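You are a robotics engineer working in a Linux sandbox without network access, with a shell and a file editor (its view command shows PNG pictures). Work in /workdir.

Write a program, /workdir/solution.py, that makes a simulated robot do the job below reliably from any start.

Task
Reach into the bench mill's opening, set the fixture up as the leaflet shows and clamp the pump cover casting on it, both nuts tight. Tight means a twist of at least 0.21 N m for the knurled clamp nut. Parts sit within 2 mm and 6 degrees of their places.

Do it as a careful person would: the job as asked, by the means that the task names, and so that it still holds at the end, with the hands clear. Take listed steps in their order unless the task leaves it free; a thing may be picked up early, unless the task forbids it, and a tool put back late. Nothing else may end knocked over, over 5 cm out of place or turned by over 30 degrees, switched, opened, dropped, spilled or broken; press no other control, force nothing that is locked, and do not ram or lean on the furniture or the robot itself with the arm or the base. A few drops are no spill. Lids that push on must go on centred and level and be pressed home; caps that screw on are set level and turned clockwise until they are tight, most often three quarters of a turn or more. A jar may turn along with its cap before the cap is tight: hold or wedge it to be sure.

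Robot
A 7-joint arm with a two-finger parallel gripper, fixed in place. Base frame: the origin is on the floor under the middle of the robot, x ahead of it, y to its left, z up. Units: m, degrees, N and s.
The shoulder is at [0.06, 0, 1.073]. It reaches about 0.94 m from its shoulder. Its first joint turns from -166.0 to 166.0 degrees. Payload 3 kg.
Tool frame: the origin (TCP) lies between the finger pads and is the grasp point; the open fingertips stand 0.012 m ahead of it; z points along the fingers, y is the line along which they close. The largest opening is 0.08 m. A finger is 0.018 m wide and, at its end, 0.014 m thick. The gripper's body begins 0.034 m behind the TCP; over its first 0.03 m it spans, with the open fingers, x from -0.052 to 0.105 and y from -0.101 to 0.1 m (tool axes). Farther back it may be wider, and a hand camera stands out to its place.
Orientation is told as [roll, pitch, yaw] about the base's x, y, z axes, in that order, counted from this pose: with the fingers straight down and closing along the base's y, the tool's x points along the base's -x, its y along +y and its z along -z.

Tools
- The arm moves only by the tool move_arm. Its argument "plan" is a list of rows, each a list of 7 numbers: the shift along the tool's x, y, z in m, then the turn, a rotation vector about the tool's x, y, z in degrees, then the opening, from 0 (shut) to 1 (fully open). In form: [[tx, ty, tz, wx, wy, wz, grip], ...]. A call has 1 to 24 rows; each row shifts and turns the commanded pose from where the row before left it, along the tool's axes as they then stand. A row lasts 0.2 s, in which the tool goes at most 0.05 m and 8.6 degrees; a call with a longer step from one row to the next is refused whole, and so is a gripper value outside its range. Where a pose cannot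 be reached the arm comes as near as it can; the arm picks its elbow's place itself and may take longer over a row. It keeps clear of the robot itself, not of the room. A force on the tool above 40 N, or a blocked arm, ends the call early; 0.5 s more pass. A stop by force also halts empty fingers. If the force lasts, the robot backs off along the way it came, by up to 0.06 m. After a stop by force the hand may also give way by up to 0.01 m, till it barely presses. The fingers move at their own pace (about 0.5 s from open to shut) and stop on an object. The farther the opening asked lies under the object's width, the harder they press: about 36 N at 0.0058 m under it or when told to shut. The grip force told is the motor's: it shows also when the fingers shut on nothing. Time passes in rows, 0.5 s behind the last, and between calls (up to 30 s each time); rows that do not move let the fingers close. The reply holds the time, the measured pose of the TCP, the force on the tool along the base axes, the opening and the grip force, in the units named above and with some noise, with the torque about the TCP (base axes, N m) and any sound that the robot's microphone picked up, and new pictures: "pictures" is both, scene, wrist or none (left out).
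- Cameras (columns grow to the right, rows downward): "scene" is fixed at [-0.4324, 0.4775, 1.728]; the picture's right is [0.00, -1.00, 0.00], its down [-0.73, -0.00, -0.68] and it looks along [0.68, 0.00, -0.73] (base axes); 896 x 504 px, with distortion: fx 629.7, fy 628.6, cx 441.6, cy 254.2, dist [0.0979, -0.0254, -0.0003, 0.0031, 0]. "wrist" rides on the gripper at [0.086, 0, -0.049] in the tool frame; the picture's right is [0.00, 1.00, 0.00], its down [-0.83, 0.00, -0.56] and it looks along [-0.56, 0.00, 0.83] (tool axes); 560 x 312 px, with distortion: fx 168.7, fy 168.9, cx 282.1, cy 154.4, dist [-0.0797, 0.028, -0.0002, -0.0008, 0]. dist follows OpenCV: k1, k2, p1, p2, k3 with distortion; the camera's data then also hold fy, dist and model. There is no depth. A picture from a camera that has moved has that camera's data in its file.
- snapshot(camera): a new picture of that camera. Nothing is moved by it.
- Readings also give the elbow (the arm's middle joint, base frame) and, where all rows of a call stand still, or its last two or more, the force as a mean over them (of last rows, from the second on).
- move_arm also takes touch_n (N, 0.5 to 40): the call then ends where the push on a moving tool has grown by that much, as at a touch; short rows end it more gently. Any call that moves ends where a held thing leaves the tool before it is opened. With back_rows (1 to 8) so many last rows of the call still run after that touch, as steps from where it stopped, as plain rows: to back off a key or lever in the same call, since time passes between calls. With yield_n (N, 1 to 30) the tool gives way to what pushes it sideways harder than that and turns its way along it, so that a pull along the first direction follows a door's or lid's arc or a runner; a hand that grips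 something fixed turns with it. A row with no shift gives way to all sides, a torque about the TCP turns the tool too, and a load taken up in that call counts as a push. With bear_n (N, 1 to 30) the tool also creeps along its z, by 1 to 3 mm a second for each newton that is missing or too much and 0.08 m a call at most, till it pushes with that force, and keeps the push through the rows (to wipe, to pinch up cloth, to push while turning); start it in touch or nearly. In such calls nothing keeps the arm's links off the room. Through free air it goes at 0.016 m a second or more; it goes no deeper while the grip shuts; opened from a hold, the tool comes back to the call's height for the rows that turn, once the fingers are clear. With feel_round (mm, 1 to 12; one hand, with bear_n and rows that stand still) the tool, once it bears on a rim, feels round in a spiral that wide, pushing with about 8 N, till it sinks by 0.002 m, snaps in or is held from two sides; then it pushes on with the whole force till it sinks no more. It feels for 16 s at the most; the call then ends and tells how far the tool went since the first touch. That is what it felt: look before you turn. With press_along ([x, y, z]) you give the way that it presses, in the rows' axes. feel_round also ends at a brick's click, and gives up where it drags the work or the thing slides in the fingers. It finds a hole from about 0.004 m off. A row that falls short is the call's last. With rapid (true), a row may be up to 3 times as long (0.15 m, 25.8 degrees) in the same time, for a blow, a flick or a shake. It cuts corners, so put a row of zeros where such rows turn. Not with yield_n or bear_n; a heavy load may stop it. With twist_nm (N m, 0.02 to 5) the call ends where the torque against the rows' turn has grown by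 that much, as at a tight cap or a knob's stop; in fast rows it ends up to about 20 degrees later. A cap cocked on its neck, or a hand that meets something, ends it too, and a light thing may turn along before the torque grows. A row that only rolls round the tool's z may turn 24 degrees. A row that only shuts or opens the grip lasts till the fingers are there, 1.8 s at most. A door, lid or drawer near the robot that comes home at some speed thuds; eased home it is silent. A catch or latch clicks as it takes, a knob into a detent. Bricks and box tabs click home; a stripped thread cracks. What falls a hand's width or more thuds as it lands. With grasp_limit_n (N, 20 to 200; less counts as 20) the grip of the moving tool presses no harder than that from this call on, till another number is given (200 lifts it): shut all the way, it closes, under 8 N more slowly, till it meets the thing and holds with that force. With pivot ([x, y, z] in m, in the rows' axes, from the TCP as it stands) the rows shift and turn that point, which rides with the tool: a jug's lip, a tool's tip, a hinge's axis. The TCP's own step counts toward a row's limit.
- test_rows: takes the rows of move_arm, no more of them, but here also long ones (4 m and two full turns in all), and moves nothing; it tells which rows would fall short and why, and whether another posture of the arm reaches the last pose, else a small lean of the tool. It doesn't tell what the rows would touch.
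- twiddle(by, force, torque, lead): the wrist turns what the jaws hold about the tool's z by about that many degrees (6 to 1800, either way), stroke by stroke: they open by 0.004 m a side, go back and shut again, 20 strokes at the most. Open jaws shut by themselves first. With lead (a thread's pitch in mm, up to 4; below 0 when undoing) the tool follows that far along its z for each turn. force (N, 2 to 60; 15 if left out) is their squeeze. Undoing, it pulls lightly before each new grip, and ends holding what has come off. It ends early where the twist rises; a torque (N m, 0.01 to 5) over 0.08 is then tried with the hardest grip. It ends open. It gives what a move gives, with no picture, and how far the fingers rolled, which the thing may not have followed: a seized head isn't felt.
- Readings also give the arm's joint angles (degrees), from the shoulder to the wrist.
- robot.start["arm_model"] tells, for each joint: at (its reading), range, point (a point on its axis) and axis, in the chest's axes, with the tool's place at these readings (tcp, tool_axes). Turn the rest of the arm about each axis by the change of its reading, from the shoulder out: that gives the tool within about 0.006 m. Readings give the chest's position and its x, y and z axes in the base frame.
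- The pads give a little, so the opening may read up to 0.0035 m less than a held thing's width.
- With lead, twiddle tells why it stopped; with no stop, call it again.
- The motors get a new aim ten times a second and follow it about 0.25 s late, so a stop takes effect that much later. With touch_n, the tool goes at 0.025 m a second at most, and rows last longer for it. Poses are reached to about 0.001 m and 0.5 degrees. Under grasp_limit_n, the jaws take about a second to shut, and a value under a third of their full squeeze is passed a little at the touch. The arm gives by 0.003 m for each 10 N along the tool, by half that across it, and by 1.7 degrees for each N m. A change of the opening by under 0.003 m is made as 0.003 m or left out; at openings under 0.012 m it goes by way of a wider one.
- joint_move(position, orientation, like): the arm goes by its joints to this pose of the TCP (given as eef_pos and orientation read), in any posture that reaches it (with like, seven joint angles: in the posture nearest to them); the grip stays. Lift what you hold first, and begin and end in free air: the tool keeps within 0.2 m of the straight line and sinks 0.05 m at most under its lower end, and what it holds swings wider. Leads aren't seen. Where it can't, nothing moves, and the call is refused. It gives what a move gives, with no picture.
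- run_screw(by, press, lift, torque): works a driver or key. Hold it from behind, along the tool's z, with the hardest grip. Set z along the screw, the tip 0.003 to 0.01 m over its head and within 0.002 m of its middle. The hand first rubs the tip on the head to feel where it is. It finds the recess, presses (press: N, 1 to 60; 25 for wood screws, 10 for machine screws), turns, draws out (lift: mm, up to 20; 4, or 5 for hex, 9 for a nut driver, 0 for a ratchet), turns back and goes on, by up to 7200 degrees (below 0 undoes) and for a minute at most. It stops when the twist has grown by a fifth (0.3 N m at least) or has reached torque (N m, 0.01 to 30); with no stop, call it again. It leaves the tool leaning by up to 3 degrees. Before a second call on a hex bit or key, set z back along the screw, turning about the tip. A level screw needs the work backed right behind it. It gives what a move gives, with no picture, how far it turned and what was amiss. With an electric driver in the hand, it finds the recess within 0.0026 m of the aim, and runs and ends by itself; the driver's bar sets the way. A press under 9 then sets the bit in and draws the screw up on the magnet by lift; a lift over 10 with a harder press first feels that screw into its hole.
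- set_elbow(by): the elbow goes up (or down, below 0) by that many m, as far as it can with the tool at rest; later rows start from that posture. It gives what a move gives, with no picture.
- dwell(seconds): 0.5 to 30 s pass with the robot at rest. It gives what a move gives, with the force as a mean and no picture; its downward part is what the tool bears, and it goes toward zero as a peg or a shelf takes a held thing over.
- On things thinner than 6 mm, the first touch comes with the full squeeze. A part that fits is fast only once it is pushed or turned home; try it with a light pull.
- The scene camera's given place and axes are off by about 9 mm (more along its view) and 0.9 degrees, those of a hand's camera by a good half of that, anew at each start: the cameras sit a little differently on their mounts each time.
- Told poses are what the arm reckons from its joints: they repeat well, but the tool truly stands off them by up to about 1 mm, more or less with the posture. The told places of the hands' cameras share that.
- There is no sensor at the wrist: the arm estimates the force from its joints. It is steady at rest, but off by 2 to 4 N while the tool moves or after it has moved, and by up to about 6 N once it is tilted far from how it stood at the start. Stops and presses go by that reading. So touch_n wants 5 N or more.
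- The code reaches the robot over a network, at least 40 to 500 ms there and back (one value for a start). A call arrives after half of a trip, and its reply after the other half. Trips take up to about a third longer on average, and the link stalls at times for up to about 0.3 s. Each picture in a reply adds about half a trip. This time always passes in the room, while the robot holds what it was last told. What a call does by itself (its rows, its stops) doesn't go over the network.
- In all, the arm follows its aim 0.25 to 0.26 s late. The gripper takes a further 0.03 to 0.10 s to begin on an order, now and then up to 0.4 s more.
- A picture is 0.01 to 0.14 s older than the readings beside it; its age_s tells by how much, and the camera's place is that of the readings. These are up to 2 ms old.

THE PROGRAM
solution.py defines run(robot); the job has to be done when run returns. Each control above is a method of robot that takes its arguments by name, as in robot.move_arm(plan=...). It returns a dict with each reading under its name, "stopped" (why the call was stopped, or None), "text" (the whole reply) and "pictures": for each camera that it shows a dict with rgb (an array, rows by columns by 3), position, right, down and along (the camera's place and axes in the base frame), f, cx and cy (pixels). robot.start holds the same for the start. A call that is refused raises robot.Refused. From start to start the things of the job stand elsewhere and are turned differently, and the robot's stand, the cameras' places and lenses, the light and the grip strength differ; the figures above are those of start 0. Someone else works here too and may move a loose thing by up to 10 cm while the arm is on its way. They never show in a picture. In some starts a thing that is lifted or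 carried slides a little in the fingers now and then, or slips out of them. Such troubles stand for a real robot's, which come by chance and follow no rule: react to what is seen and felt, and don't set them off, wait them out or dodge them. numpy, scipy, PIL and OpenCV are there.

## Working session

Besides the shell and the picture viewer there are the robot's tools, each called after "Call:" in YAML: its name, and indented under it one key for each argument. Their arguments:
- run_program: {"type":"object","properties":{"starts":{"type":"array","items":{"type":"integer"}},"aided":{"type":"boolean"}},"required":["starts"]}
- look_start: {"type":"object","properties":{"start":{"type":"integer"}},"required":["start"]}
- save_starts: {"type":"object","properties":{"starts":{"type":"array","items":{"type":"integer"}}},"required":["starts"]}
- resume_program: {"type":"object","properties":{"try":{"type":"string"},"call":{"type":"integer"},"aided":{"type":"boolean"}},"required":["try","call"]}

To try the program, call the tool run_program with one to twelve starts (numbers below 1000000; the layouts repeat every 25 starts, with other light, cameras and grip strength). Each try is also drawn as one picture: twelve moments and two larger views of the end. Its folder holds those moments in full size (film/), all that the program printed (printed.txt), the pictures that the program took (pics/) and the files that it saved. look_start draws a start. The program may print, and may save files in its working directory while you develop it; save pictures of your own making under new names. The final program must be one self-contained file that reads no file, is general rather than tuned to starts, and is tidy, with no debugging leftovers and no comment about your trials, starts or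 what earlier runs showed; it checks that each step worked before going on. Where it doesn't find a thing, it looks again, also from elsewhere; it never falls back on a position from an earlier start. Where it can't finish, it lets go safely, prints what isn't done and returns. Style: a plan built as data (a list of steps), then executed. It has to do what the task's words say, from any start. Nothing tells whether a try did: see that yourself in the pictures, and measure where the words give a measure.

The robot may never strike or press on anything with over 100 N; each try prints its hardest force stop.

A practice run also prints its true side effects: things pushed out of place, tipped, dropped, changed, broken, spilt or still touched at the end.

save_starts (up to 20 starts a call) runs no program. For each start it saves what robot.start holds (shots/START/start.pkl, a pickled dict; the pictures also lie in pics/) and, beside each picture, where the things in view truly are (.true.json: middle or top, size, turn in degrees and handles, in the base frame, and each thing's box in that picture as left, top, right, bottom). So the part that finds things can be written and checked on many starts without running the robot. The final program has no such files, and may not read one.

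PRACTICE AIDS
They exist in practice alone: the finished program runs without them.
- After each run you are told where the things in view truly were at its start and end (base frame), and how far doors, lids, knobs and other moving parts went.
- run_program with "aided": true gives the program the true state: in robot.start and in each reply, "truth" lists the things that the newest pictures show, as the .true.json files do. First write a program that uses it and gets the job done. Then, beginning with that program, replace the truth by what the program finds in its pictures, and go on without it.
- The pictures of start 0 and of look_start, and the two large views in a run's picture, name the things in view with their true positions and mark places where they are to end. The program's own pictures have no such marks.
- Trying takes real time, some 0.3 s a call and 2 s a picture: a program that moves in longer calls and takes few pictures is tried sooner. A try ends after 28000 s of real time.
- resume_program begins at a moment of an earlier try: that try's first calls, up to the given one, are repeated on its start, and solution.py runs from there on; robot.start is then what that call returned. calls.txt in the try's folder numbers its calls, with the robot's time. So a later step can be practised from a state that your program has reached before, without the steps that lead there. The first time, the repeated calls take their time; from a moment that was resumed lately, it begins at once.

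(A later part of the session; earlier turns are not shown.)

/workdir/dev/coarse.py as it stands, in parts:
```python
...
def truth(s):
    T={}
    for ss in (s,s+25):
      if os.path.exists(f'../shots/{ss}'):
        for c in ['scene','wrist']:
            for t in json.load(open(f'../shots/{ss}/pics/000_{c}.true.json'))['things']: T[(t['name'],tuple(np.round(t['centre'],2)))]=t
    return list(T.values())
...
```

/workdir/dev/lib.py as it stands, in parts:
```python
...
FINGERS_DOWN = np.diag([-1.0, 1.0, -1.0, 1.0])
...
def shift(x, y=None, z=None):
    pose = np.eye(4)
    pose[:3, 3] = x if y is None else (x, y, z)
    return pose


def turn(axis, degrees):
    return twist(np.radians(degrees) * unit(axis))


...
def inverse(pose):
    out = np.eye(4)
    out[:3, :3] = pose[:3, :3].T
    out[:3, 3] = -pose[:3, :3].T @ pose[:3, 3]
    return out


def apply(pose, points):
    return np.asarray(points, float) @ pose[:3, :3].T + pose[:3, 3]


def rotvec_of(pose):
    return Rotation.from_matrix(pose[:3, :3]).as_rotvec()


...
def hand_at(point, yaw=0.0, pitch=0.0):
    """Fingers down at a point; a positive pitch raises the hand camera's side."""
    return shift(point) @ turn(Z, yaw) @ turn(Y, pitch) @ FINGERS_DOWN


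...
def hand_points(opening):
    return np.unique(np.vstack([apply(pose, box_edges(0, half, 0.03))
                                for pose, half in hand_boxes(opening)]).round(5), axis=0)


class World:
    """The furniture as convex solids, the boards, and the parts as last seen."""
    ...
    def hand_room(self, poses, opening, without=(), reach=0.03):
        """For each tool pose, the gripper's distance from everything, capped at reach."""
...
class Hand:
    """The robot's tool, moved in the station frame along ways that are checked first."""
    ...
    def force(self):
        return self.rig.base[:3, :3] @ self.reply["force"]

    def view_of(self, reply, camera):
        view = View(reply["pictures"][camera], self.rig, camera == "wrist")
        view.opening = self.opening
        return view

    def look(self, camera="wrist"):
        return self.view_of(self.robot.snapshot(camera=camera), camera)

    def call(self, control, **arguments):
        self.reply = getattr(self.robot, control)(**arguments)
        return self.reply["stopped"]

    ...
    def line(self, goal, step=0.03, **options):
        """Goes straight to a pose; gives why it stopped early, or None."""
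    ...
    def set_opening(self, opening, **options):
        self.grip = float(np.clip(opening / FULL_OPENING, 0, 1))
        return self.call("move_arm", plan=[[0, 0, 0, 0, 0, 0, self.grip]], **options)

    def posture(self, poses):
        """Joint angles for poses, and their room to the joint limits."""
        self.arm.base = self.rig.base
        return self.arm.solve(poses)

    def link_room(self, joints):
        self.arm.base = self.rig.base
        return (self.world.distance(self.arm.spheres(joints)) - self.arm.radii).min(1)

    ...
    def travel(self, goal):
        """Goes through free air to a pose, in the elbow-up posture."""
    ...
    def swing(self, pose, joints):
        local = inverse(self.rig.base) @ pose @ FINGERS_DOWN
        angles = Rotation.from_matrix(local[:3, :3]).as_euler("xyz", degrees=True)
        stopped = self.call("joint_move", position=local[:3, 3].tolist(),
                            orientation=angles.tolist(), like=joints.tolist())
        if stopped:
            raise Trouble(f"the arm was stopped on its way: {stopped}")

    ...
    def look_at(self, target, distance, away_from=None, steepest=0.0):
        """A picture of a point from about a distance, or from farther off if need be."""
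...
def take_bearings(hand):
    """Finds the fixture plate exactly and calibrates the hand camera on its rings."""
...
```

```bash
cd /workdir/dev; cat src/a_head.py src/b_model.py src/c_geom.py src/d_arm.py src/e_world.py
```

```text
"""Sets up the pump cover fixture in the bench mill and clamps the casting on it.

All poses are 4 x 4 matrices in the station frame: its origin is on the floor under
the point midway between the fixture's studs, x points into the mill, y to the left.
A part's own frame has its origin in the middle of its foot and z along its axis.
"""
from dataclasses import dataclass, field
from functools import lru_cache

import cv2
import numpy as np
from scipy import ndimage
from scipy.optimize import least_squares
from scipy.spatial import ConvexHull, cKDTree
from scipy.spatial.transform import Rotation

# ---------------------------------------------------------------- the station

BENCH_Z, BOARD_Z, TRAY_Z, SLIDE_Z, PLATE_Z, STUD_TOP = 0.730, 0.745, 0.762, 0.810, 0.8345, 0.8885
BENCH_FRONT = -0.257
MILL_FRONT, MILL_SIDE, WALL = -0.155, 0.205, 0.010
WALL_PROFILE = [(-0.155, 0.73), (-0.155, 0.80), (0.085, 0.86), (0.14, 0.97), (0.17, 1.2), (0.17, 1.6)]
LEAFLET_FOOT = [(0.205, 0.245), (0.105, 0.655)]
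LEAFLET_RISE = (0.130, 0.032, 0.275)
PAD_HOLES = [(0.0, 0.051), (0.0, -0.051), (-0.045, 0.0)]
PIN_HOLES = [(-0.036, 0.036), (-0.036, -0.036)]
POST_HOLES = [(0.0, 0.116), (0.0, -0.116)]
STUDS = [(0.0, 0.086), (0.0, -0.086)]
RINGS = np.array([(x, y, PLATE_Z) for x, y in PAD_HOLES + PIN_HOLES + POST_HOLES])
RING_RADII = (0.0053, 0.011)
BOARD_SIZES = {"left": (0.25, 0.15), "right": (0.15, 0.15)}
WASHER_PEGS = [(-0.0856, 0.03), (-0.0856, -0.03)]

# ---------------------------------------------------------------- the robot

STRAIGHT_ELBOW = 28.0
FULL_OPENING = 0.08
FINGERTIP = 0.012

# ---------------------------------------------------------------- geometry

X, Y, Z = np.eye(3)
FINGERS_DOWN = np.diag([-1.0, 1.0, -1.0, 1.0])


class Trouble(Exception):
    """A step went wrong in a way that a fresh look may mend."""


class GiveUp(Exception):
    """The job cannot be finished."""


def unit(v):
    v = np.asarray(v, float)
    return v / np.maximum(np.linalg.norm(v, axis=-1, keepdims=True), 1e-12)


def shift(x, y=None, z=None):
    pose = np.eye(4)
    pose[:3, 3] = x if y is None else (x, y, z)
    return pose


def turn(axis, degrees):
    return twist(np.radians(degrees) * unit(axis))


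def twist(rotvec):
    pose = np.eye(4)
    pose[:3, :3] = cv2.Rodrigues(np.asarray(rotvec, float))[0]
    return pose


def inverse(pose):
    out = np.eye(4)
    out[:3, :3] = pose[:3, :3].T
    out[:3, 3] = -pose[:3, :3].T @ pose[:3, 3]
    return out


def apply(pose, points):
    return np.asarray(points, float) @ pose[:3, :3].T + pose[:3, 3]


def rotvec_of(pose):
    return Rotation.from_matrix(pose[:3, :3]).as_rotvec()


def angle_between(a, b):
    return float(np.degrees(np.arccos(np.clip(unit(a) @ unit(b), -1, 1))))


def lean_of(pose):
    """How far a part's axis leans from upright, in degrees."""
    return angle_between(pose[:3, 2], Z)


def heading_of(v):
    return float(np.degrees(np.arctan2(v[1], v[0])))


def gap_between(a, b):
    """Distance and angle from one pose to another."""
    step = inverse(a) @ b
    return np.linalg.norm(step[:3, 3]), np.degrees(np.linalg.norm(rotvec_of(step)))


def between(a, b, count):
    """Poses on the straight way from a (left out) to b."""
    spin = rotvec_of(inverse(a) @ b)
    return [shift((b[:3, 3] - a[:3, 3]) * k / count) @ a @ twist(spin * k / count)
            for k in range(1, count + 1)]


def hand_at(point, yaw=0.0, pitch=0.0):
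    """Fingers down at a point; a positive pitch raises the hand camera's side."""
    return shift(point) @ turn(Z, yaw) @ turn(Y, pitch) @ FINGERS_DOWN


def circle(radius, z=0.0, count=24, centre=(0.0, 0.0)):
    a = np.arange(count) * 2 * np.pi / count
    return np.c_[centre[0] + radius * np.cos(a), centre[1] + radius * np.sin(a),
                 np.full(count, z)]


def along_path(corners, step, closed=False):
    """Points at most a step apart along a polyline."""
    corners = np.asarray(corners, float)
    ends = np.roll(corners, -1, 0) if closed else corners[1:]
    runs = [np.linspace(a, b, int(np.linalg.norm(b - a) / step) + 1, endpoint=False)
            for a, b in zip(corners, ends)]
    return np.vstack(runs + ([] if closed else [corners[-1:]]))


def box_distance(points, centre, half):
    d = np.abs(points - centre) - half
    return np.sqrt((np.maximum(d, 0) ** 2).sum(-1)) + np.minimum(d.max(-1), 0)


# ---------------------------------------------------------------- the arm's model

class Arm:
    """Kinematics and a model of spheres for the links, from the robot's arm model."""

    def __init__(self, start):
        model = start["arm_model"]
        self.chest = shift(start["chest position"])
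        self.chest[:3, :3] = np.array(start["chest axes"]).T
        self.zero = np.array(model["at"], float)
        self.low, self.high = np.array(model["range"], float).T
        self.points = np.array(model["point"], float)
        self.axes = unit(model["axis"])
        self.tool = shift(model["tcp"])
        self.tool[:3, :3] = Rotation.from_matrix(np.array(model["tool_axes"]).T).as_matrix()
        self.base = np.eye(4)
        elbow, wrist, across = self.points[3], self.points[5], self.axes[5]
        spheres = [(3, elbow, 0.1), (4, wrist, 0.058), (4, wrist + 0.07 * across, 0.06)]
        spheres += [(3, elbow + (wrist - elbow) * k, 0.09) for k in (0.2, 0.4)]
        spheres += [(4, elbow + (wrist - elbow) * k + 0.05 * across, 0.065) for k in (0.6, 0.8)]
        spheres += [(5, apply(self.tool, [0, 0, -z]), 0.05) for z in (0.15, 0.18, 0.21, 0.24)]
        self.sphere_links, self.sphere_centres, self.radii = map(np.array, zip(*spheres))

    @property
    def shoulder(self):
        return apply(self.base @ self.chest, self.points[0])

    def links(self, joints):
        """For each posture, how each link has moved from the model's readings."""
        angles = np.radians(np.atleast_2d(joints) - self.zero)
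        out = np.zeros((len(angles), 7, 4, 4))
        chain = self.base @ self.chest
        for j, (axis, point) in enumerate(zip(self.axes, self.points)):
            cross = np.cross(np.eye(3), axis)
            a = angles[:, j, None, None]
            step = np.tile(np.eye(4), (len(angles), 1, 1))
            step[:, :3, :3] += np.sin(a) * cross + (1 - np.cos(a)) * cross @ cross
            step[:, :3, 3] = point - step[:, :3, :3] @ point
            out[:, j] = chain = chain @ step
        return out

    def tools(self, joints):
        return self.links(joints)[:, 6] @ self.tool

    def spheres(self, joints):
        links = self.links(joints)[:, self.sphere_links]
        return np.einsum("nsij,sj->nsi", links[..., :3, :3], self.sphere_centres) + links[..., :3, 3]

    def first_guess(self, poses):
        local = inverse(self.base @ self.chest) @ poses
        flange = local[:, :3, 3] - 0.15 * local[:, :3, 2] - self.points[0]
        swing = np.degrees(np.arctan2(flange[:, 1], flange[:, 0]))
        yaw = np.degrees(np.arctan2(-local[:, 0, 1], local[:, 1, 1]))
        middle = (self.low[6] + self.high[6]) / 2
        guess = np.tile([0.0, 20, 0, 120, 0, 45, 0], (len(poses), 1))
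        guess[:, 0] = swing
        guess[:, 6] = (swing - yaw - middle + 180) % 360 - 180 + middle
        return guess

    def solve(self, poses, guess=None, rounds=40):
        """Elbow-up joint angles for tool poses, and each one's room to its joint limits."""
        poses = np.asarray(poses).reshape(-1, 4, 4)
        joints = self.first_guess(poses) if guess is None else np.tile(guess, (len(poses), 1))
        weight = np.array([1, 1, 1, 0.3, 0.3, 0.3])
        for k in range(rounds + 1):
            links = self.links(joints)
            tool = links[:, 6] @ self.tool
            spin = Rotation.from_matrix(poses[:, :3, :3] @ tool[:, :3, :3].swapaxes(1, 2))
            error = np.c_[poses[:, :3, 3] - tool[:, :3, 3], spin.as_rotvec()] * weight
            if k == rounds:
                break
            axes = np.einsum("njab,jb->nja", links[..., :3, :3], self.axes)
            points = np.einsum("njab,jb->nja", links[..., :3, :3], self.points) + links[..., :3, 3]
            jacobian = np.dstack([np.cross(axes, tool[:, None, :3, 3] - points), axes]) * weight
            wish = np.radians(joints) * [0, 0, -0.5, 0, -0.1, 0, 0] * (k < rounds - 8)
            square = jacobian.swapaxes(1, 2) @ jacobian + 2e-4 * np.eye(6)
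            rest = error - np.einsum("nja,nj->na", jacobian, wish)
            step = np.degrees(wish + (jacobian @ np.linalg.solve(square, rest[..., None]))[..., 0])
            step *= np.minimum(1, 15 / (np.abs(step).max(1, keepdims=True) + 1e-9))
            joints = np.clip(joints + step, self.low, self.high)
        room = np.minimum(joints - self.low, self.high - joints)
        room[:, 3] = np.minimum(room[:, 3], joints[:, 3] - STRAIGHT_ELBOW)
        return joints, np.where(np.linalg.norm(error, axis=1) < 0.001, room.min(1), -1.0)


# ---------------------------------------------------------------- what is in the way

def hull_planes(corners):
    """Rows (normal, offset) of a convex solid, negative inside."""
    return np.unique(ConvexHull(corners).equations.round(7), axis=0)


def box_corners(xs, ys, zs):
    return np.array([(x, y, z) for x in xs for y in ys for z in zs])


def box_edges(centre, half, step):
    corners = box_corners((-1, 1), (-1, 1), (-1, 1))
    pairs = [(a, b) for a in corners for b in corners if (b - a).sum() == 2 == abs(b - a).sum()]
    return np.vstack([along_path([centre + a * half, centre + b * half], step) for a, b in pairs])


def hand_boxes(opening):
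    """The gripper as boxes (pose, half sizes) in the tool frame; the finger pads come first."""
    g = opening / 2
    spans = [((-0.009, 0.009), (s * g, s * (g + 0.0145)), (-0.007, FINGERTIP)) for s in (1, -1)]
    spans += [((-0.0105, 0.0105), (s * (g + a), s * (g + b)), zs) for s in (1, -1) for a, b, zs in
              [(0.009, 0.021, (-0.015, -0.006)), (0.012, 0.0265, (-0.036, -0.015))]]
    spans += [((-0.021, 0.021), (-0.101, 0.101), (-0.055, -0.034)),
              ((-0.027, 0.027), (-0.104, 0.104), (-0.080, -0.055)),
              ((-0.032, 0.032), (-0.104, 0.104), (-0.115, -0.080)),
              ((-0.053, -0.030), (-0.017, 0.017), (-0.093, -0.055)),
              ((-0.042, 0.042), (-0.090, 0.090), (-0.155, -0.115)),
              ((0.030, 0.075), (-0.007, 0.007), (-0.112, -0.080))]
    boxes = [(shift(np.mean(s, 1)), np.abs(np.diff(s)[:, 0]) / 2) for s in spans]
    return boxes + [(shift(0.089, 0, -0.077) @ turn(Y, -34), np.array([0.013, 0.014, 0.014]))]


@lru_cache(maxsize=None)
def hand_points(opening):
    return np.unique(np.vstack([apply(pose, box_edges(0, half, 0.03))
                                for pose, half in hand_boxes(opening)]).round(5), axis=0)


class World:
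    """The furniture as convex solids, the boards, and the parts as last seen."""

    def __init__(self):
        self.boards = {}
        self.parts = []
        self.fixed = [box_corners((BENCH_FRONT, 0.6), (-1.5, 0.9), (0.6, BENCH_Z)),
                      box_corners((0.5, 0.6), (-1.5, 1.5), (0.0, 2.0)),
                      box_corners((0.185, 0.5), (-0.41, -0.235), (BENCH_Z, 0.765))]
        self.fixed += self.mill_solids() + [self.leaflet_solid()]
        rims = [along_path([(x, s * y, z) for x, z in WALL_PROFILE[:5]], 0.006)
                for s in (1, -1) for y in (MILL_SIDE, MILL_SIDE - WALL)]
        rims.append(along_path([(MILL_FRONT, s * MILL_SIDE, 0.785) for s in (1, -1)], 0.006))
        rims += [circle(0.004, z, 6, xy) for xy in STUDS for z in np.arange(STUD_TOP, PLATE_Z, -0.006)]
        self.rims = np.vstack(rims)
        self.rebuild()

    @staticmethod
    def mill_solids():
        sides = (-MILL_SIDE, MILL_SIDE)
        solids = [box_corners((MILL_FRONT, 0.5), sides, (BENCH_Z, TRAY_Z)),
                  box_corners((MILL_FRONT, MILL_FRONT + 0.006), sides, (BENCH_Z, 0.785)),
                  box_corners((-0.093, 0.075), (-0.172, 0.172), (BENCH_Z, SLIDE_Z)),
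                  box_corners((-0.112, 0.3), (-0.095, 0.095), (BENCH_Z, 0.79)),
                  box_corners((-0.076, 0.06), (-0.146, 0.146), (BENCH_Z, PLATE_Z)),
                  box_corners((0.17, 0.5), sides, (0.93, 1.6))]
        for s in (1, -1):
            for edge in (WALL_PROFILE[:3], WALL_PROFILE[2:5]):
                outline = edge + [(0.5, edge[-1][1]), (0.5, BENCH_Z), (edge[0][0], BENCH_Z)]
                solids.append(np.array([(x, s * y, z) for x, z in outline
                                        for y in (MILL_SIDE, MILL_SIDE - WALL)]))
        return solids

    @staticmethod
    def leaflet_solid():
        foot = np.c_[LEAFLET_FOOT, [BENCH_Z] * 2] - 0.01 * X
        return np.vstack([foot, foot + LEAFLET_RISE, foot + np.multiply(LEAFLET_RISE, (2, 2, 0))])

    def board_corners(self, name):
        x, y = np.array(BOARD_SIZES[name]) / 2
        return apply(self.boards[name], [(x, y, 0), (x, -y, 0), (-x, -y, 0), (-x, y, 0)])

    def rebuild(self):
        """Takes in the boards' present poses."""
        tops = [self.board_corners(name) for name in self.boards]
        solids = self.fixed + [np.vstack([top, top - (BOARD_Z - BENCH_Z) * Z]) for top in tops]
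        planes = [hull_planes(corners) for corners in solids]
        self.planes = np.vstack(planes).astype(np.float32)
        self.firsts = np.cumsum([0] + [len(p) for p in planes[:-1]])
        self.edges = np.vstack([self.rims] + [along_path(top, 0.006, True) for top in tops])

    def distance(self, points):
        """From points to the nearest solid; negative inside."""
        flat = np.asarray(points, np.float32).reshape(-1, 3)
        heights = self.planes[:, :3] @ flat.T + self.planes[:, 3:]
        solids = [h.max(0) for h in np.split(heights, self.firsts[1:])]
        return np.min(solids, 0).reshape(np.shape(points)[:-1])

    def in_sight(self, eyes, point, room=0.0):
        """Whether the furniture leaves the line from each eye to a point free."""
        eyes = np.atleast_2d(eyes)
        steps = np.linspace(0.0, 1.0, 60)[:, None, None] ** 1.5
        return self.distance(point + steps * (eyes - point)).min(0) > room

    def floor_under(self, point, inset=0.0):
        """Height of the level surface under a point, or None off the furniture."""
        x, y = point[:2]
        for name, pose in self.boards.items():
            local = apply(inverse(pose), [x, y, BOARD_Z])[:2]
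            if (np.abs(local) < np.array(BOARD_SIZES[name]) / 2 - inset).all():
                return BOARD_Z
        if abs(y) < MILL_SIDE and x > MILL_FRONT:
            if -0.076 < x < 0.06 and abs(y) < 0.146:
                return PLATE_Z
            return SLIDE_Z if -0.093 < x < 0.075 and abs(y) < 0.172 else TRAY_Z
        return BENCH_Z if x > BENCH_FRONT + inset else None

    def cloud(self, without=()):
        return np.vstack([self.edges] + [p.points() for p in self.parts if p not in without])

    def hand_room(self, poses, opening, without=(), reach=0.03):
        """For each tool pose, the gripper's distance from everything, capped at reach."""
        poses = np.asarray(poses).reshape(-1, 4, 4)
        own = hand_points(round(opening, 3))
        room = self.distance(own @ poses[:, :3, :3].swapaxes(1, 2) + poses[:, None, :3, 3]).min(1)
        room = np.minimum(room, reach)
        cloud = self.cloud(without)
        for k in np.flatnonzero(room > 0):
            room[k] = min(room[k], hand_distance(apply(inverse(poses[k]), cloud), opening, reach))
        return room

    def part_room(self, part, poses, without=()):
        """For each pose of a part, its distance from the furniture and the other parts."""
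        poses = np.asarray(poses).reshape(-1, 4, 4)
        points = part.shape.points @ poses[:, :3, :3].swapaxes(1, 2) + poses[:, None, :3, 3]
        others = cKDTree(self.cloud((part, *without))).query(points, distance_upper_bound=0.05)[0]
        return np.minimum(self.distance(points), others - 0.002).min(1)


@lru_cache(maxsize=None)
def stacked_hand_boxes(opening):
    poses, halves = zip(*hand_boxes(opening))
    return np.array([inverse(p) for p in poses]), np.array(halves)[:, None]


def hand_distance(points, opening, reach, first_box=0):
    """Least distance from points in the tool frame to the gripper."""
    near = points[box_distance(points, (0.027, 0, -0.072), (0.082, 0.104, 0.084)) < reach]
    if not len(near):
        return reach
    frames, halves = (a[first_box:] for a in stacked_hand_boxes(round(opening, 3)))
    local = near @ frames[:, :3, :3].swapaxes(1, 2) + frames[:, None, :3, 3]
    return min(reach, box_distance(local, 0, halves).min())
```

```bash
cd /workdir/dev; cat src/f_camera.py src/h_hand.py; cat x_shape.py; cat build.py
```

```text
# ---------------------------------------------------------------- pictures and the fixture plate

class View:
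    """A picture and its camera, whose pose follows the rig's calibration."""

    def __init__(self, picture, rig, on_hand=True):
        self.rgb = np.asarray(picture["rgb"], np.float32)
        self.size = np.array(self.rgb.shape[1::-1])
        self.focal = np.array([picture["f"], picture.get("fy", picture["f"])])
        self.centre = np.array([picture["cx"], picture["cy"]])
        self.dist = np.array(picture.get("dist", np.zeros(5)), float)
        axes = np.array([picture["right"], picture["down"], picture["along"]]).T
        self.told = shift(picture["position"])
        self.told[:3, :3] = Rotation.from_matrix(axes).as_matrix()
        self.rig, self.on_hand = rig, on_hand
        self.opening = FULL_OPENING
        self.cache = {}

    @property
    def pose(self):
        return self.rig.base @ self.told @ (self.rig.camera_error if self.on_hand else np.eye(4))

    @property
    def tool(self):
        return self.rig.base @ self.told @ inverse(self.rig.told_mount)

    def project(self, points, pose=None):
        pose = self.pose if pose is None else pose
        local = (np.asarray(points, float) - pose[:3, 3]) @ pose[:3, :3]
        flat = local[..., :2] / np.maximum(local[..., 2:], 1e-4)
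        x, y = flat[..., 0], flat[..., 1]
        k1, k2, p1, p2 = self.dist[:4]
        r2 = np.minimum(x * x + y * y, 6.0 if self.on_hand else 1.5)
        radial = 1 + k1 * r2 + k2 * r2 * r2
        bent = np.stack([x * radial + 2 * p1 * x * y + p2 * (r2 + 2 * x * x),
                         y * radial + 2 * p2 * x * y + p1 * (r2 + 2 * y * y)], -1)
        return bent * self.focal + self.centre

    def rays(self, pixels):
        matrix = np.diag([*self.focal, 1.0])
        matrix[:2, 2] = self.centre
        flat = cv2.undistortPointsIter(np.asarray(pixels, float).reshape(-1, 1, 2), matrix,
                                       self.dist, None, None, (3, 40, 1e-8))[:, 0]
        return unit(np.c_[flat, np.ones(len(flat))] @ self.pose[:3, :3].T)

    def on_level(self, pixels, z):
        eye, rays = self.pose[:3, 3], self.rays(pixels)
        return eye + rays * ((z - eye[2]) / np.minimum(rays[:, 2:], -1e-6))

    def sample(self, image, points, quality=cv2.INTER_LINEAR):
        pixels = self.project(points).astype(np.float32)
        return cv2.remap(image, pixels[..., 0], pixels[..., 1], quality)


@dataclass
class Rig:
    """Where the robot's base stands in the station, and how the hand camera truly sits."""
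    told_mount: np.ndarray
    base: np.ndarray = field(default_factory=lambda: np.eye(4))
    camera_error: np.ndarray = field(default_factory=lambda: np.eye(4))

    @property
    def mount(self):
        return self.told_mount @ self.camera_error


def level_grid(xs, ys, z):
    x, y = np.meshgrid(xs, ys, indexing="ij")
    return np.stack([x, y, np.full_like(x, z)], -1)


def find_plate(view, step=0.002):
    """How many of the plate's seven painted rings match at best, and the plate's pose."""
    grid = level_grid(np.arange(-1.0, 1.1, step), np.arange(-1.0, 1.0, step), PLATE_Z)
    grid[..., :2] += view.rig.base[:2, 3]
    image = np.log(view.sample(view.rgb, grid) + 25)
    radius = np.hypot(*np.meshgrid(*[np.arange(-8, 9) * step] * 2))
    paint, around = (radius > 0.0055) & (radius < 0.0105), (radius > 0.0125) & (radius < 0.0165)
    kernel = np.float32(paint / paint.sum() - around / around.sum())
    red, green, blue = cv2.split(cv2.filter2D(image, -1, kernel))
    rings = [np.minimum(red, (red + green) / 2 - blue), np.minimum(np.minimum(red, green), blue),
             np.minimum(red, red - green)]
    rings = [cv2.dilate(np.clip(r / 0.35, -0.3, 1), np.ones((3, 3))) for r in rings]
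    maps = [rings[0]] * 3 + [rings[1]] * 2 + [rings[2]] * 2
    seeds = np.argwhere((rings[0] > 0.5) & (red > 0.1))
    best = 0.0, np.eye(4)
    for yaw in np.arange(-180, 180, 1.5) if len(seeds) else ():
        offsets = np.round(apply(turn(Z, yaw), RINGS)[:, :2] / step).astype(int)
        for first in offsets[:3]:
            cells = np.clip(seeds[:, None] + offsets - first, 0, np.array(grid.shape[:2]) - 1)
            scores = sum(m[cells[:, k, 0], cells[:, k, 1]] for k, m in enumerate(maps))
            if scores.max() > best[0]:
                place = grid[0, 0, :2] + (seeds[scores.argmax()] - first) * step
                best = scores.max(), shift(*place, 0) @ turn(Z, yaw)
    return best


def peak(scores):
    """The best cell of a score map to a fraction of a cell, or None on the map's border."""
    i, j = np.unravel_index(scores.argmax(), scores.shape)
    if not (0 < i < scores.shape[0] - 1 and 0 < j < scores.shape[1] - 1):
        return None
    rows = scores[i - 1:i + 2, j], scores[i, j - 1:j + 2]
    return np.array([i, j]) + [(a - c) / min(2 * (a + c - 2 * b), -1e-9) for a, b, c in rows]


def find_ring(view, expected, search, step=0.00025):
    """The middle of the painted ring near a point of the plate, or None."""
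    half, spare = int(0.015 / step), int(search / step)
    offsets = np.arange(-half - spare, half + spare + 1) * step
    grid = level_grid(offsets, offsets, 0.0)
    patch = view.sample(np.ascontiguousarray(view.rgb[..., 0]), grid + expected, cv2.INTER_CUBIC)
    radius = np.linalg.norm(grid[spare:-spare, spare:-spare], axis=-1)
    ring = cv2.GaussianBlur(np.float32((radius > RING_RADII[0]) & (radius < RING_RADII[1])), (0, 0), 2)
    scores = cv2.matchTemplate(patch, ring, cv2.TM_CCOEFF_NORMED)
    cell = peak(scores)
    if cell is None or scores.max() < 0.8:
        return None
    return expected + np.r_[(cell - spare) * step, 0]


def calibrate(rig, views, searches=(0.014, 0.005, 0.002)):
    """Fits the base's place and the camera's mounting to the rings; gives rings used and error."""
    for search in searches:
        found = [(view, ring, find_ring(view, ring, search)) for view in views for ring in RINGS]
        seen = [(view, ring, view.project(at)) for view, ring, at in found if at is not None]
        if len(seen) < 3 * len(views):
            return len(seen), np.inf
        base = rig.base

        def adjust(x):
            rig.base = shift(*x[:2], 0) @ twist(x[2] * Z) @ base
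            rig.camera_error = shift(x[3:6]) @ twist(x[6:9])

        def misses(x):
            adjust(x)
            pixels = [view.project(ring) - pixel for view, ring, pixel in seen]
            return np.r_[np.concatenate(pixels), 30 * x[3:6], 15 * x[6:9]]

        start = np.r_[0, 0, 0, rig.camera_error[:3, 3], rotvec_of(rig.camera_error)]
        fit = least_squares(misses, start, loss="soft_l1", f_scale=0.3, x_scale=0.01)
        adjust(fit.x)
    return len(seen), float(np.median(np.abs(fit.fun)))


# ---------------------------------------------------------------- moving

class Lost(Trouble):
    """The held part has left the fingers."""


class Hand:
    """The robot's tool, moved in the station frame along ways that are checked first."""

    def __init__(self, robot, world):
        self.robot, self.world = robot, world
        self.reply = robot.start
        self.arm = Arm(robot.start)
        self.rig = Rig(np.eye(4))
        self.rig.told_mount = inverse(self.pose) @ self.view_of(robot.start, "wrist").told
        self.grip = 1.0
        self.held = None
        self.in_hand = None

    @property
    def pose(self):
        pose = shift(self.reply["eef_pos"])
        pose[:3, :3] = Rotation.from_euler("xyz", self.reply["orientation"], degrees=True).as_matrix()
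        return self.rig.base @ pose @ FINGERS_DOWN

    @property
    def joints(self):
        return np.array(self.reply["joint angles"], float)

    @property
    def opening(self):
        return self.reply["finger_gap"]

    @property
    def force(self):
        return self.rig.base[:3, :3] @ self.reply["force"]

    def view_of(self, reply, camera):
        view = View(reply["pictures"][camera], self.rig, camera == "wrist")
        view.opening = self.opening
        return view

    def look(self, camera="wrist"):
        return self.view_of(self.robot.snapshot(camera=camera), camera)

    def call(self, control, **arguments):
        self.reply = getattr(self.robot, control)(**arguments)
        return self.reply["stopped"]

    def rows_to(self, poses):
        rows, last = [], self.pose
        for pose in poses:
            step = inverse(last) @ pose
            rows.append([*step[:3, 3].tolist(), *np.degrees(rotvec_of(step)).tolist(), self.grip])
            last = pose
        return rows

    def line(self, goal, step=0.03, **options):
        """Goes straight to a pose; gives why it stopped early, or None."""
        while True:
            distance, angle = gap_between(self.pose, goal)
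            count = int(max(distance / step, angle / 8)) + 1
            rows = self.rows_to(between(self.pose, goal, count)[:24])
            stopped = self.call("move_arm", plan=rows, **options)
            if stopped or count <= 24:
                return stopped

    def set_opening(self, opening, **options):
        self.grip = float(np.clip(opening / FULL_OPENING, 0, 1))
        return self.call("move_arm", plan=[[0, 0, 0, 0, 0, 0, self.grip]], **options)

    def posture(self, poses):
        """Joint angles for poses, and their room to the joint limits."""
        self.arm.base = self.rig.base
        return self.arm.solve(poses)

    def link_room(self, joints):
        self.arm.base = self.rig.base
        return (self.world.distance(self.arm.spheres(joints)) - self.arm.radii).min(1)

    def room_along(self, postures):
        """The room of hand, links and held part at each of some postures."""
        links = self.link_room(postures)
        poses = self.arm.tools(postures)
        room = np.minimum(links, self.world.hand_room(poses, self.opening, (self.held,)))
        if self.held:
            room = np.minimum(room, self.world.part_room(self.held, poses @ self.in_hand))
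        return room

    def way_is_free(self, postures, margin):
        """Whether joint moves through postures keep a margin, or what room their ends have."""
        steps = [np.linspace(a, b, int(np.abs(b - a).max() / 1.5) + 3)
                 for a, b in zip(postures, postures[1:])]
        way = np.vstack(steps)
        room = self.room_along(way)
        tools = self.arm.tools(way)
        if tools[:, 2, 3].min() < min(tools[0, 2, 3], tools[-1, 2, 3]) - 0.04:
            return False
        needed = np.full(len(way), margin)
        for end in (0, -1):
            gone = np.linalg.norm(tools[:, :3, 3] - tools[end, :3, 3], axis=1)
            needed = np.minimum(needed, max(room[end] - 0.002, 0.0005) + 0.25 * gone)
        return bool((room >= needed)[1:].all())

    def ways_to(self, goal):
        """Lists of poses by which to reach a goal, the plainest first."""
        def raised(pose, z, back):
            return shift(-back, 0, max(z - pose[2, 3], 0.02)) @ pose
        start = self.pose
        yield [goal]
        for z in (0.0, 0.86, 0.93, 1.0, 1.08):
            for back in (0.0, 0.07):
                over_start, over_goal = raised(start, z, back), raised(goal, z, back)
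                yield [over_goal, goal]
                yield [over_start, goal]
                yield [over_start, over_goal, goal]
                middle = (over_start[:3, 3] + over_goal[:3, 3]) / 2
                middle[0] = min(middle[0], -0.1)
                yield [over_start, hand_at(middle + 0.03 * Z), over_goal, goal]

    def travel(self, goal):
        """Goes through free air to a pose, in the elbow-up posture."""
        refused = 0
        for margin in (0.02, 0.008):
            for way in self.ways_to(goal):
                postures, limits = self.posture(way)
                if limits.min() < 0.5 or not self.way_is_free([self.joints, *postures], margin):
                    continue
                try:
                    for pose, joints in zip(way, postures):
                        self.swing(pose, joints)
                    return
                except self.robot.Refused:
                    refused += 1
                    if refused > 5:
                        break
        raise Trouble("no free way for the arm")

    def swing(self, pose, joints):
        local = inverse(self.rig.base) @ pose @ FINGERS_DOWN
        angles = Rotation.from_matrix(local[:3, :3]).as_euler("xyz", degrees=True)
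        stopped = self.call("joint_move", position=local[:3, 3].tolist(),
                            orientation=angles.tolist(), like=joints.tolist())
        if stopped:
            raise Trouble(f"the arm was stopped on its way: {stopped}")

    def viewpoints(self, target, distance, away_from=None, steepest=0.0):
        """Tool poses from which the hand camera sees a point, the best first."""
        poses, costs = [], []
        mount = self.rig.mount
        for yaw in range(-120, 181, 20):
            for pitch in (-15, 0, 17, 34):
                for slant in (-20, 0, 12):
                    pose = hand_at((0, 0, 0), yaw, pitch)
                    sight = (pose @ mount @ turn(X, -slant))[:3, 2]
                    pose[:3, 3] = target - distance * sight - (pose @ mount)[:3, 3]
                    cost = abs(angle_between(sight, -Z) - steepest) / 25 + abs(slant) / 40
                    if away_from is not None:
                        cost += max(0, 45 - angle_between(sight, away_from)) / 8
                    poses.append(pose)
                    costs.append(cost)
        poses, costs = np.array(poses), np.array(costs)
        good = self.world.in_sight((poses @ mount)[:, :3, 3], target)
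        poses, costs = poses[good], costs[good]
        if not len(poses):
            return []
        joints, limits = self.posture(poses)
        room = np.minimum(self.world.hand_room(poses, self.opening), self.link_room(joints))
        costs += np.abs(joints - self.joints).max(1) / 90 + np.maximum(0, 15 - limits) / 15
        return [poses[k] for k in np.argsort(costs) if limits[k] > 3 and room[k] > 0.012]

    def look_at(self, target, distance, away_from=None, steepest=0.0):
        """A picture of a point from about a distance, or from farther off if need be."""
        for farther in (0.0, 0.04, 0.09, 0.16):
            for pose in self.viewpoints(np.asarray(target), distance + farther, away_from, steepest)[:3]:
                try:
                    self.travel(pose)
                    return self.look()
                except Trouble:
                    continue
        raise Trouble("no place to look from")


PLATE_VIEWS = [((-0.07, 0.0, 0.98), 0, 0), ((-0.03, 0.02, 0.94), 55, -12),
               ((-0.04, 0.0, 0.93), 0, 22), ((-0.03, -0.02, 0.94), -55, -12),
               ((-0.04, 0.0, 0.925), 0, -5)]


def spot_plate(hand):
    """Finds the plate roughly, turning the hand and looking again until it shows."""
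    views = [hand.view_of(hand.robot.start, camera) for camera in ("wrist", "scene")]
    for turns in range(8):
        for view in views:
            score, plate = find_plate(view)
            if score > 5.0:
                hand.rig.base = inverse(plate) @ hand.rig.base
                return
        place = hand.pose[:3, 3]
        toward = unit((place - hand.arm.shoulder) * (1, 1, 0))
        swing = turn(Z, (0, 30, -60, -30, 120, 30, -180, 90)[turns])
        place = hand.arm.shoulder + 0.33 * swing[:3, :3] @ toward + 0.12 * Z
        hand.line(hand_at(place, heading_of(place - hand.arm.shoulder)))
        views = [hand.look("wrist"), hand.look("scene")]
    raise GiveUp("the fixture plate was not found")


def take_bearings(hand):
    """Finds the fixture plate exactly and calibrates the hand camera on its rings."""
    spot_plate(hand)
    for attempt in range(3):
        views = []
        for place, yaw, pitch in PLATE_VIEWS:
            hand.travel(hand_at(np.add(place, 0.015 * attempt * Z), yaw + 8 * attempt, pitch))
            views.append(hand.look())
            score, plate = find_plate(views[0]) if len(views) == 1 else (0, None)
            if score > 5.0:
                hand.rig.base = inverse(plate) @ hand.rig.base
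        rings, error = calibrate(hand.rig, views)
        if rings >= 20 and error < 0.3:
            return views
    raise GiveUp("the fixture plate could not be measured")


import pickle
def run(robot):
    W=World(); h=Hand(robot,W); log=[]
    views=take_bearings(h); print('base',inverse(h.rig.base)[:3,3],h.rig.camera_error[:3,3],np.degrees(rotvec_of(h.rig.camera_error)),h.reply['time'])
    W.boards={'left':shift(-0.076,0.32,BOARD_Z),'right':shift(-0.132,-0.31,BOARD_Z)};W.rebuild()
    def err(g): d=inverse(g)@h.pose; return np.round(d[:3,3]*1000,1),np.round(np.degrees(rotvec_of(d)),1)
    def touch(tag,p,yaw,pitch,drop):
        g=hand_at(p,yaw,pitch); h.travel(g); print(' arrive',err(g),np.round(h.joints-h.posture(g)[0][0]))
        s=h.line(shift(0,0,-drop)@g,step=0.002,touch_n=6); h.call('dwell',seconds=0.5)
        print(tag,h.pose[:3,3].round(4),h.force.round(1),bool(s)); h.line(g)
    h.set_opening(0)
    touch('plate',(0,0,0.86),90,0,0.02)
    touch('stud',(0,0.086,0.92),90,0,0.025); touch('stud',(0,-0.086,0.92),-90,0,0.025)
    touch('tray',(-0.13,0,0.80),0,0,0.035) if False else None
    touch('cam45',(-0.05,0.55,0.785),-90,-45,0.04); touch('cam60',(-0.05,0.55,0.81),-90,-60,0.05)
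    touch('box45',(-0.05,0.55,0.77),90,45,0.03);touch('box65',(-0.05,0.55,0.785),90,65,0.04)
    c=h.view_of(robot.start,'scene').pose
    def show(tag,views):
        p0=h.pose
        for z,xa in views:
            g=shift(c[:3,3]+c[:3,2]*0.32); g[:3,:3]=np.c_[xa,np.cross(z,xa),z]
            loc=inverse(h.rig.base)@g@FINGERS_DOWN
            try:
                h.call('joint_move',position=loc[:3,3].tolist(),orientation=Rotation.from_matrix(loc[:3,:3]).as_euler('xyz',degrees=True).tolist())
                h.line(shift(-0.15*c[:3,2])@g); h.call('dwell',seconds=0.5)
                log.append((tag,h.look('scene'),h.pose,h.opening)); h.line(g)
            except robot.Refused as ex: print('refused',ex)
        h.swing(p0,h.posture(p0)[0][0])
    side=(-c[:3,0],c[:3,2]); under=(-c[:3,2],c[:3,0]); side2=(-c[:3,0],c[:3,1])
    for tag,p,yaw,pitch,views in [('pad',[0.529,-0.138,0.754],None,0,[]),('post',[0.407,0.094,0.762],-30,0,[side]),('nut',[0.284,-0.423,0.749],-90,0,[side]),('clamp',[0.44,-0.609,0.758],-17,0,[side2,under]),('casting',[0.603,-0.654,0.760],-50,-30,[side,side2,(turn(c[:3,1],30)[:3,:3]@under[0],turn(c[:3,1],30)[:3,:3]@under[1]),(turn(c[:3,1],-30)[:3,:3]@under[0],turn(c[:3,1],-30)[:3,:3]@under[1])])]:
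        p=apply(h.rig.base,p)
        if yaw is None: continue
        g=hand_at(p,yaw,pitch); h.set_opening(0.05)
        try:
            h.travel(g@shift(0,0,-0.05)); log.append((tag+'0',h.look(),h.pose,h.opening))
            if h.line(g): print('stopped',tag); h.line(g@shift(0,0,-0.05)); continue
        except Trouble as e: print(tag,e); continue
        print(tag,err(g)); h.set_opening(0,grasp_limit_n=60); print(tag,h.opening)
        log.append((tag+'1',h.look(),h.pose,h.opening)); h.line(shift(0,0,0.06)@g); log.append((tag+'2',h.look(),h.pose,h.opening))
        h.travel(hand_at((-0.2,0.0,1.2),-30)); show(tag,views)
        h.travel(shift(0,0,0.06)@g); h.line(shift(0,0,0.01)@g); h.line(g,step=0.003,touch_n=6); h.set_opening(0.05); h.line(g@shift(0,0,-0.06))
    pickle.dump([(t,dict(rgb=v.rgb.astype(np.uint8),pose=v.pose,focal=v.focal,centre=v.centre,dist=v.dist),p,o) for t,v,p,o in log],open('log.pkl','wb'))
import glob,sys
src=''.join(open(f).read() for f in sorted(glob.glob('/workdir/dev/src/*.py')))
open('/workdir/dev/lib.py','w').write(src)
out=src+''.join('\n'+open(f).read() for f in sys.argv[1:])
open('/workdir/solution.py','w').write(out.rstrip('\n')+'\n')
```

View /workdir/start0/pics/000_scene.png

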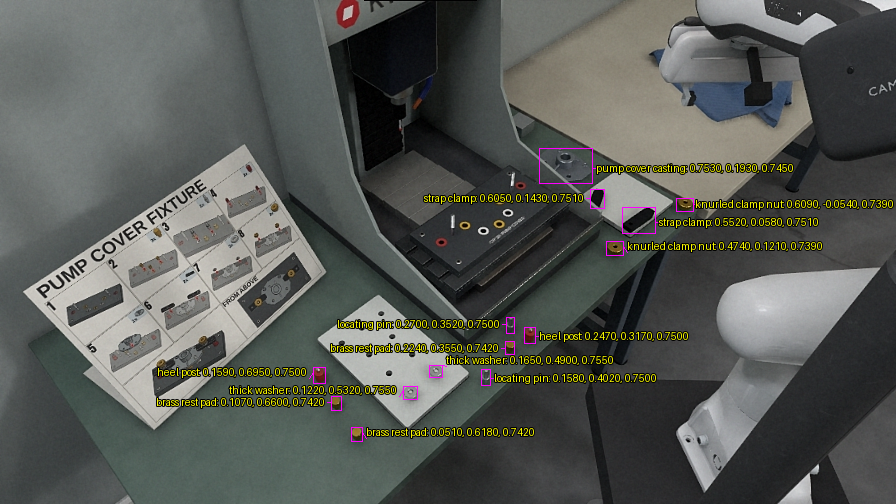

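```bash
cd /workdir/dev; cat lay.py | head -40; cat coarse.py | head -30; python -c "
from coarse import truth
import json
print(json.dumps(truth(0))[:3000])"; ls ../v | head -50
```

```text
from coarse import *
ST={}
def station(s):
    s%=25
    if s not in ST:
        d=pickle.load(open(f'../shots/{s}/start.pkl','rb'))
        b=find_plate(d['pictures']['wrist']); yaw=round(b[3]/45)*45
        o=Rz(-yaw)@[b[1],b[2],0]; o=np.r_[np.round((o[:2]-[0.725,-0.01])/0.05)*0.05+[0.725,-0.01],0]
        ST[s]=(Rz(yaw)@o,yaw)
    return ST[s]
if __name__=='__main__':
    ims=[];sc=380
    P=lambda p:(int((0.62-p[1])*sc),int((0.3-p[0])*sc))
    col={'brass':(0,170,220),'heel':(0,0,230),'locat':(255,80,0),'knurl':(0,130,160),'strap':(0,0,0),'pump':(120,120,120),'thick':(160,160,160),'parts':(200,200,200)}
    for s in range(25):
        o,yaw=station(s); im=np.full((int(0.62*sc),int(1.12*sc),3),255,np.uint8)
        cv2.rectangle(im,P((0.4,0.205)),P((-0.155,-0.205)),(90,90,90),1); cv2.line(im,P((-0.257,1)),P((-0.257,-1)),(0,160,0));cv2.line(im,P((1,-0.425)),P((-0.257,-0.425)),(0,160,0))
        T=truth(s)
        w=[t for t in T if 'washer' in t['name']]; c=np.mean([t['centre'] for t in w],0)+Rz(w[0]['yaw'])@[0.0856,0,0]
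        T=[t for t in T if t['size'][1]!=0.25]+[dict(name='parts',centre=c,size=[0.25,0.15],yaw=w[0]['yaw'],tilt=0)]
        if not any(t['size'][:2]==[0.15,0.15] for t in T): T.append(dict(name='parts',centre=o+Rz(yaw)@[-0.132,-0.316,0],size=[0.15,0.15],yaw=yaw,tilt=0))
        for t in T:
            p=Rz(-yaw)@(t['centre']-o); k=[v for n,v in col.items() if t['name'].startswith(n)]
            if not k: continue
            if t['size'][0]>0.05:
                q=[P(p+Rz(t['yaw']-yaw)@[a*t['size'][0]/2,b*t['size'][1]/2,0]) for a,b in[(1,1),(1,-1),(-1,-1),(-1,1)]]
                cv2.polylines(im,[np.array(q)],True,k[0],1,cv2.LINE_AA)
            else: cv2.circle(im,P(p),int(t['size'][0]/2*sc+.5),k[0],-1,cv2.LINE_AA)
            if t['tilt']: cv2.putText(im,str(t['tilt']),tuple(np.add(P(p),(6,-3))),0,0.4,(200,0,200),1)
        r=Rz(-yaw)@([0.06,0,0]-o)
        cv2.putText(im,f'{s} sh({r[0]:.2f},{r[1]:.2f})',(140,14),0,0.45,(0,0,0),1); ims.append(im)
    ims+= [ims[0]*0]*3
    cv2.imwrite('../v/a.png',np.vstack([np.hstack(ims[i*4:i*4+4]) for i in range(7)]))
    pickle.dump(ST,open('stations.pkl','wb'))
from cal import *
def find_plate(c,Rt=None,res=0.002):
    Rt=Rt or camRt(c)
    gx=np.arange(-0.3,1.1,res);gy=np.arange(-1,1,res);X,Y=np.meshgrid(gx,gy,indexing='ij')
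    im=np.log(sample(c,np.stack([X,Y,0*X+PZ],-1),Rt).clip(0)+25)
    g=np.arange(-8,9)*res;r=np.hypot(*np.meshgrid(g,g))
    ringm=((r>0.0055)&(r<0.0105)).astype(np.float32);ringm/=ringm.sum()
    out=((r>0.0125)&(r<0.0165)).astype(np.float32);out/=out.sum()
    d=cv2.filter2D(im,-1,ringm-out);R,G,B=d[...,0],d[...,1],d[...,2]
    maps=[np.minimum(R,(R+G)/2-B*1.0)]*3+[d.min(2)]*2+[np.minimum(R,R-G)]*2
    maps=[cv2.dilate(np.clip(m,-0.1,0.35),np.ones((3,3))) for m in maps[:6:1]+maps[6:]]
    best=(-1,)
    ii,jj=np.nonzero(np.maximum(maps[0],maps[3])>0.15)
    for yaw in np.arange(-110,111,1.5):
        o=np.round((RINGS@Rz(yaw)[:2,:2].T)/res).astype(int)
        for k in (0,3):
            I=(ii[:,None]+o[:,0]-o[k,0]).clip(0,len(gx)-1);J=(jj[:,None]+o[:,1]-o[k,1]).clip(0,len(gy)-1)
            s=sum(maps[m][I[:,m],J[:,m]] for m in range(7))/0.35
            b=s.argmax()
            if s[b]>best[0]: best=(s[b],gx[0]+(ii[b]-o[k,0])*res,gy[0]+(jj[b]-o[k,1])*res,yaw)
    return best
def truth(s):
    T={}
    for ss in (s,s+25):
      if os.path.exists(f'../shots/{ss}'):
        for c in ['scene','wrist']:
            for t in json.load(open(f'../shots/{ss}/pics/000_{c}.true.json'))['things']: T[(t['name'],tuple(np.round(t['centre'],2)))]=t
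    return list(T.values())
if __name__=='__main__':
  for s in range(40):
[{"name": "brass rest pad", "centre": [0.107, 0.66, 0.742], "size": [0.016, 0.016, 0.024], "yaw": -10.0, "tilt": 0, "foot_top_z": [0.73, 0.754]}, {"name": "brass rest pad", "centre": [0.05, 0.618, 0.742], "size": [0.016, 0.016, 0.024], "yaw": 167.0, "tilt": 0, "foot_top_z": [0.73, 0.754], "box": [338, 32, 348, 41]}, {"name": "brass rest pad", "centre": [0.224, 0.355, 0.742], "size": [0.016, 0.016, 0.024], "yaw": -21.0, "tilt": 0, "foot_top_z": [0.73, 0.754]}, {"name": "locating pin", "centre": [0.158, 0.402, 0.75], "size": [0.014, 0.014, 0.041], "yaw": 79.0, "tilt": 0, "foot_top_z": [0.73, 0.771]}, {"name": "heel post", "centre": [0.159, 0.695, 0.75], "size": [0.018, 0.018, 0.041], "yaw": -97.0, "tilt": 0, "foot_top_z": [0.73, 0.771], "box": [361, 84, 371, 93]}, {"name": "strap clamp", "centre": [0.552, 0.058, 0.751], "size": [0.082, 0.024, 0.012], "yaw": 130.0, "tilt": 0, "foot_top_z": [0.745, 0.757], "box": [165, 189, 181, 204]}, {"name": "thick washer", "centre": [0.122, 0.532, 0.755], "size": [0.023, 0.023, 0.005], "yaw": 45.0, "tilt": 0, "foot_top_z": [0.753, 0.758], "box": [297, 67, 308, 77]}, {"name": "locating pin", "centre": [0.27, 0.352, 0.75], "size": [0.014, 0.014, 0.041], "yaw": 142.0, "tilt": 0, "foot_top_z": [0.73, 0.771]}, {"name": "heel post", "centre": [0.247, 0.317, 0.75], "size": [0.018, 0.018, 0.041], "yaw": -55.0, "tilt": 0, "foot_top_z": [0.73, 0.771]}, {"name": "strap clamp", "centre": [0.605, 0.143, 0.751], "size": [0.082, 0.024, 0.012], "yaw": 159.0, "tilt": 0, "foot_top_z": [0.745, 0.757]}, {"name": "thick washer", "centre": [0.165, 0.49, 0.755], "size": [0.023, 0.023, 0.005], "yaw": 45.0, "tilt": 0, "foot_top_z": [0.753, 0.758], "box": [279, 86, 288, 96]}, {"name": "pump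 cover casting", "centre": [0.753, 0.194, 0.745], "size": [0.128, 0.097, 0.03], "yaw": -135.0, "tilt": 0, "foot_top_z": [0.73, 0.76]}, {"name": "knurled clamp nut", "centre": [0.609, -0.053, 0.739], "size": [0.03, 0.03, 0.019], "yaw": 100.0, "tilt": 0, "foot_top_z": [0.73, 0.749]}, {"name": "knurled clamp nut", "centre": [0.474, 0.121, 0.739], "size": [0.03, 0.03, 0.019], "yaw": 160.0, "tilt": 0, "foot_top_z": [0.73, 0.749]}, {"name": "parts board", "centre": [0.204, 0.571, 0.743], "size": [0.15, 0.25, 0.027], "yaw": -45.0, "tilt": 0, "foot_top_z": [0.73, 0.757], "box": [261, 43, 364, 150]}]
a.png
all0.png
all1.png
b.png
c.png
```

```bash
cd /workdir/dev; cat > x_shape.py <<'EOF'
import pickle
def run(robot):
    W=World(); h=Hand(robot,W); log=[]
    views=take_bearings(h); print('base',inverse(h.rig.base)[:3,3],h.rig.camera_error[:3,3],np.degrees(rotvec_of(h.rig.camera_error)),h.reply['time'])
    def err(g): d=inverse(g)@h.pose; return np.round(d[:3,3]*1000,1),np.round(np.degrees(rotvec_of(d)),1)
    def touch(tag,p,yaw,pitch,drop):
      try:
        g=hand_at(p,yaw,pitch); h.travel(g)
        s=h.line(shift(0,0,-drop)@g,step=0.002,touch_n=6); h.call('dwell',seconds=0.5)
        q=h.pose; m=hand_points(0.0); print(tag,q[:3,3].round(4),h.force.round(1),np.round(h.rig.base[:3,:3]@h.reply['moment'],2),bool(s),'model low',apply(q,m)[:,2].min().round(4)); h.line(g)
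      except Trouble as e: print(tag,e)
    h.set_opening(0)
    P=(0.0,0.56)
    touch('cam45',(*P,0.785),120,-45,0.05); touch('cam60',(*P,0.81),120,-60,0.06)
    touch('box45',(*P,0.77),-60,45,0.04);touch('box65',(*P,0.785),-60,65,0.05);touch('box85',(*P,0.81),-60,85,0.05)
    c=h.view_of(robot.start,'scene').pose
    def show(tag,views):
        p0=h.pose
        for z,xa in views:
            g=shift(c[:3,3]+c[:3,2]*0.32); g[:3,:3]=np.c_[xa,np.cross(z,xa),z]
            loc=inverse(h.rig.base)@g@FINGERS_DOWN
            try:
                h.call('joint_move',position=loc[:3,3].tolist(),orientation=Rotation.from_matrix(loc[:3,:3]).as_euler('xyz',degrees=True).tolist())
                h.line(shift(-0.15*c[:3,2])@g); h.call('dwell',seconds=0.5)
                log.append((tag,h.look('scene'),h.pose,h.opening)); h.line(g)
            except robot.Refused as ex: print('refused',ex)
        h.swing(p0,h.posture(p0)[0][0])
    side=(-c[:3,0],c[:3,2]); under=(-c[:3,2],c[:3,0]); side2=(-c[:3,0],c[:3,1])
    R=lambda a:(turn(c[:3,1],a)[:3,:3]@under[0],turn(c[:3,1],a)[:3,:3]@under[1])
    for tag,p,yaw,pitch,views in [('post',[0.247,0.317,0.762],0,0,[side]),('nut',[0.474,0.121,0.749],-45,0,[side]),('clamp',[0.552,0.058,0.758],-50-45,0,[side2,under,R(40)]),('casting',[0.753,0.194,0.760],0,0,[side,side2,under,R(30),R(-30)])]:
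        p=apply(h.rig.base,p)
        g=hand_at(p,yaw,pitch); h.set_opening(0.05)
        try:
            if tag in('clamp','casting'):
                for k,(aw,st) in enumerate([(None,0),(None,30)]):
                    log.append((tag+'v%d'%k,h.look_at(p,0.09,aw,st),h.pose,h.opening))
            if tag=='casting':
                cands=[hand_at(p,y,pi) for y in range(-90,91,10) for pi in (0,)]
                j,l=h.posture(cands); r=np.minimum(W.hand_room(cands,0.05),h.link_room(j)); print(np.round(l),np.round(r,3)); g=cands[int(np.argmax(np.where(l>2,r,-1)))]
            h.travel(g@shift(0,0,-0.05)); log.append((tag+'0',h.look(),h.pose,h.opening))
            if h.line(g): print('stopped',tag); h.line(g@shift(0,0,-0.05)); continue
        except Trouble as e: print(tag,e); continue
        print(tag,err(g)); h.set_opening(0,grasp_limit_n=60); print(tag,h.opening)
        log.append((tag+'1',h.look(),h.pose,h.opening)); h.line(shift(0,0,0.06)@g); log.append((tag+'2',h.look(),h.pose,h.opening))
        try:
            h.travel(hand_at((-0.3,0.2,1.2),0)); show(tag,views)
            h.travel(shift(0,0,0.06)@g); h.line(shift(0,0,0.01)@g); h.line(g,step=0.003,touch_n=6); h.set_opening(0.05); h.line(g@shift(0,0,-0.06))
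        except Exception as e: print(tag,repr(e)); break
    pickle.dump([(t,dict(rgb=v.rgb.astype(np.uint8),pose=v.pose,focal=v.focal,centre=v.centre,dist=v.dist),p,o) for t,v,p,o in log],open('log.pkl','wb'))
EOF
python build.py x_shape.py; python -c "
import pickle;print(pickle.load(open('stations.pkl','rb'))[0])"
```

```text
(array([0.48436815, 0.39951533, 0.        ]), 45)
```

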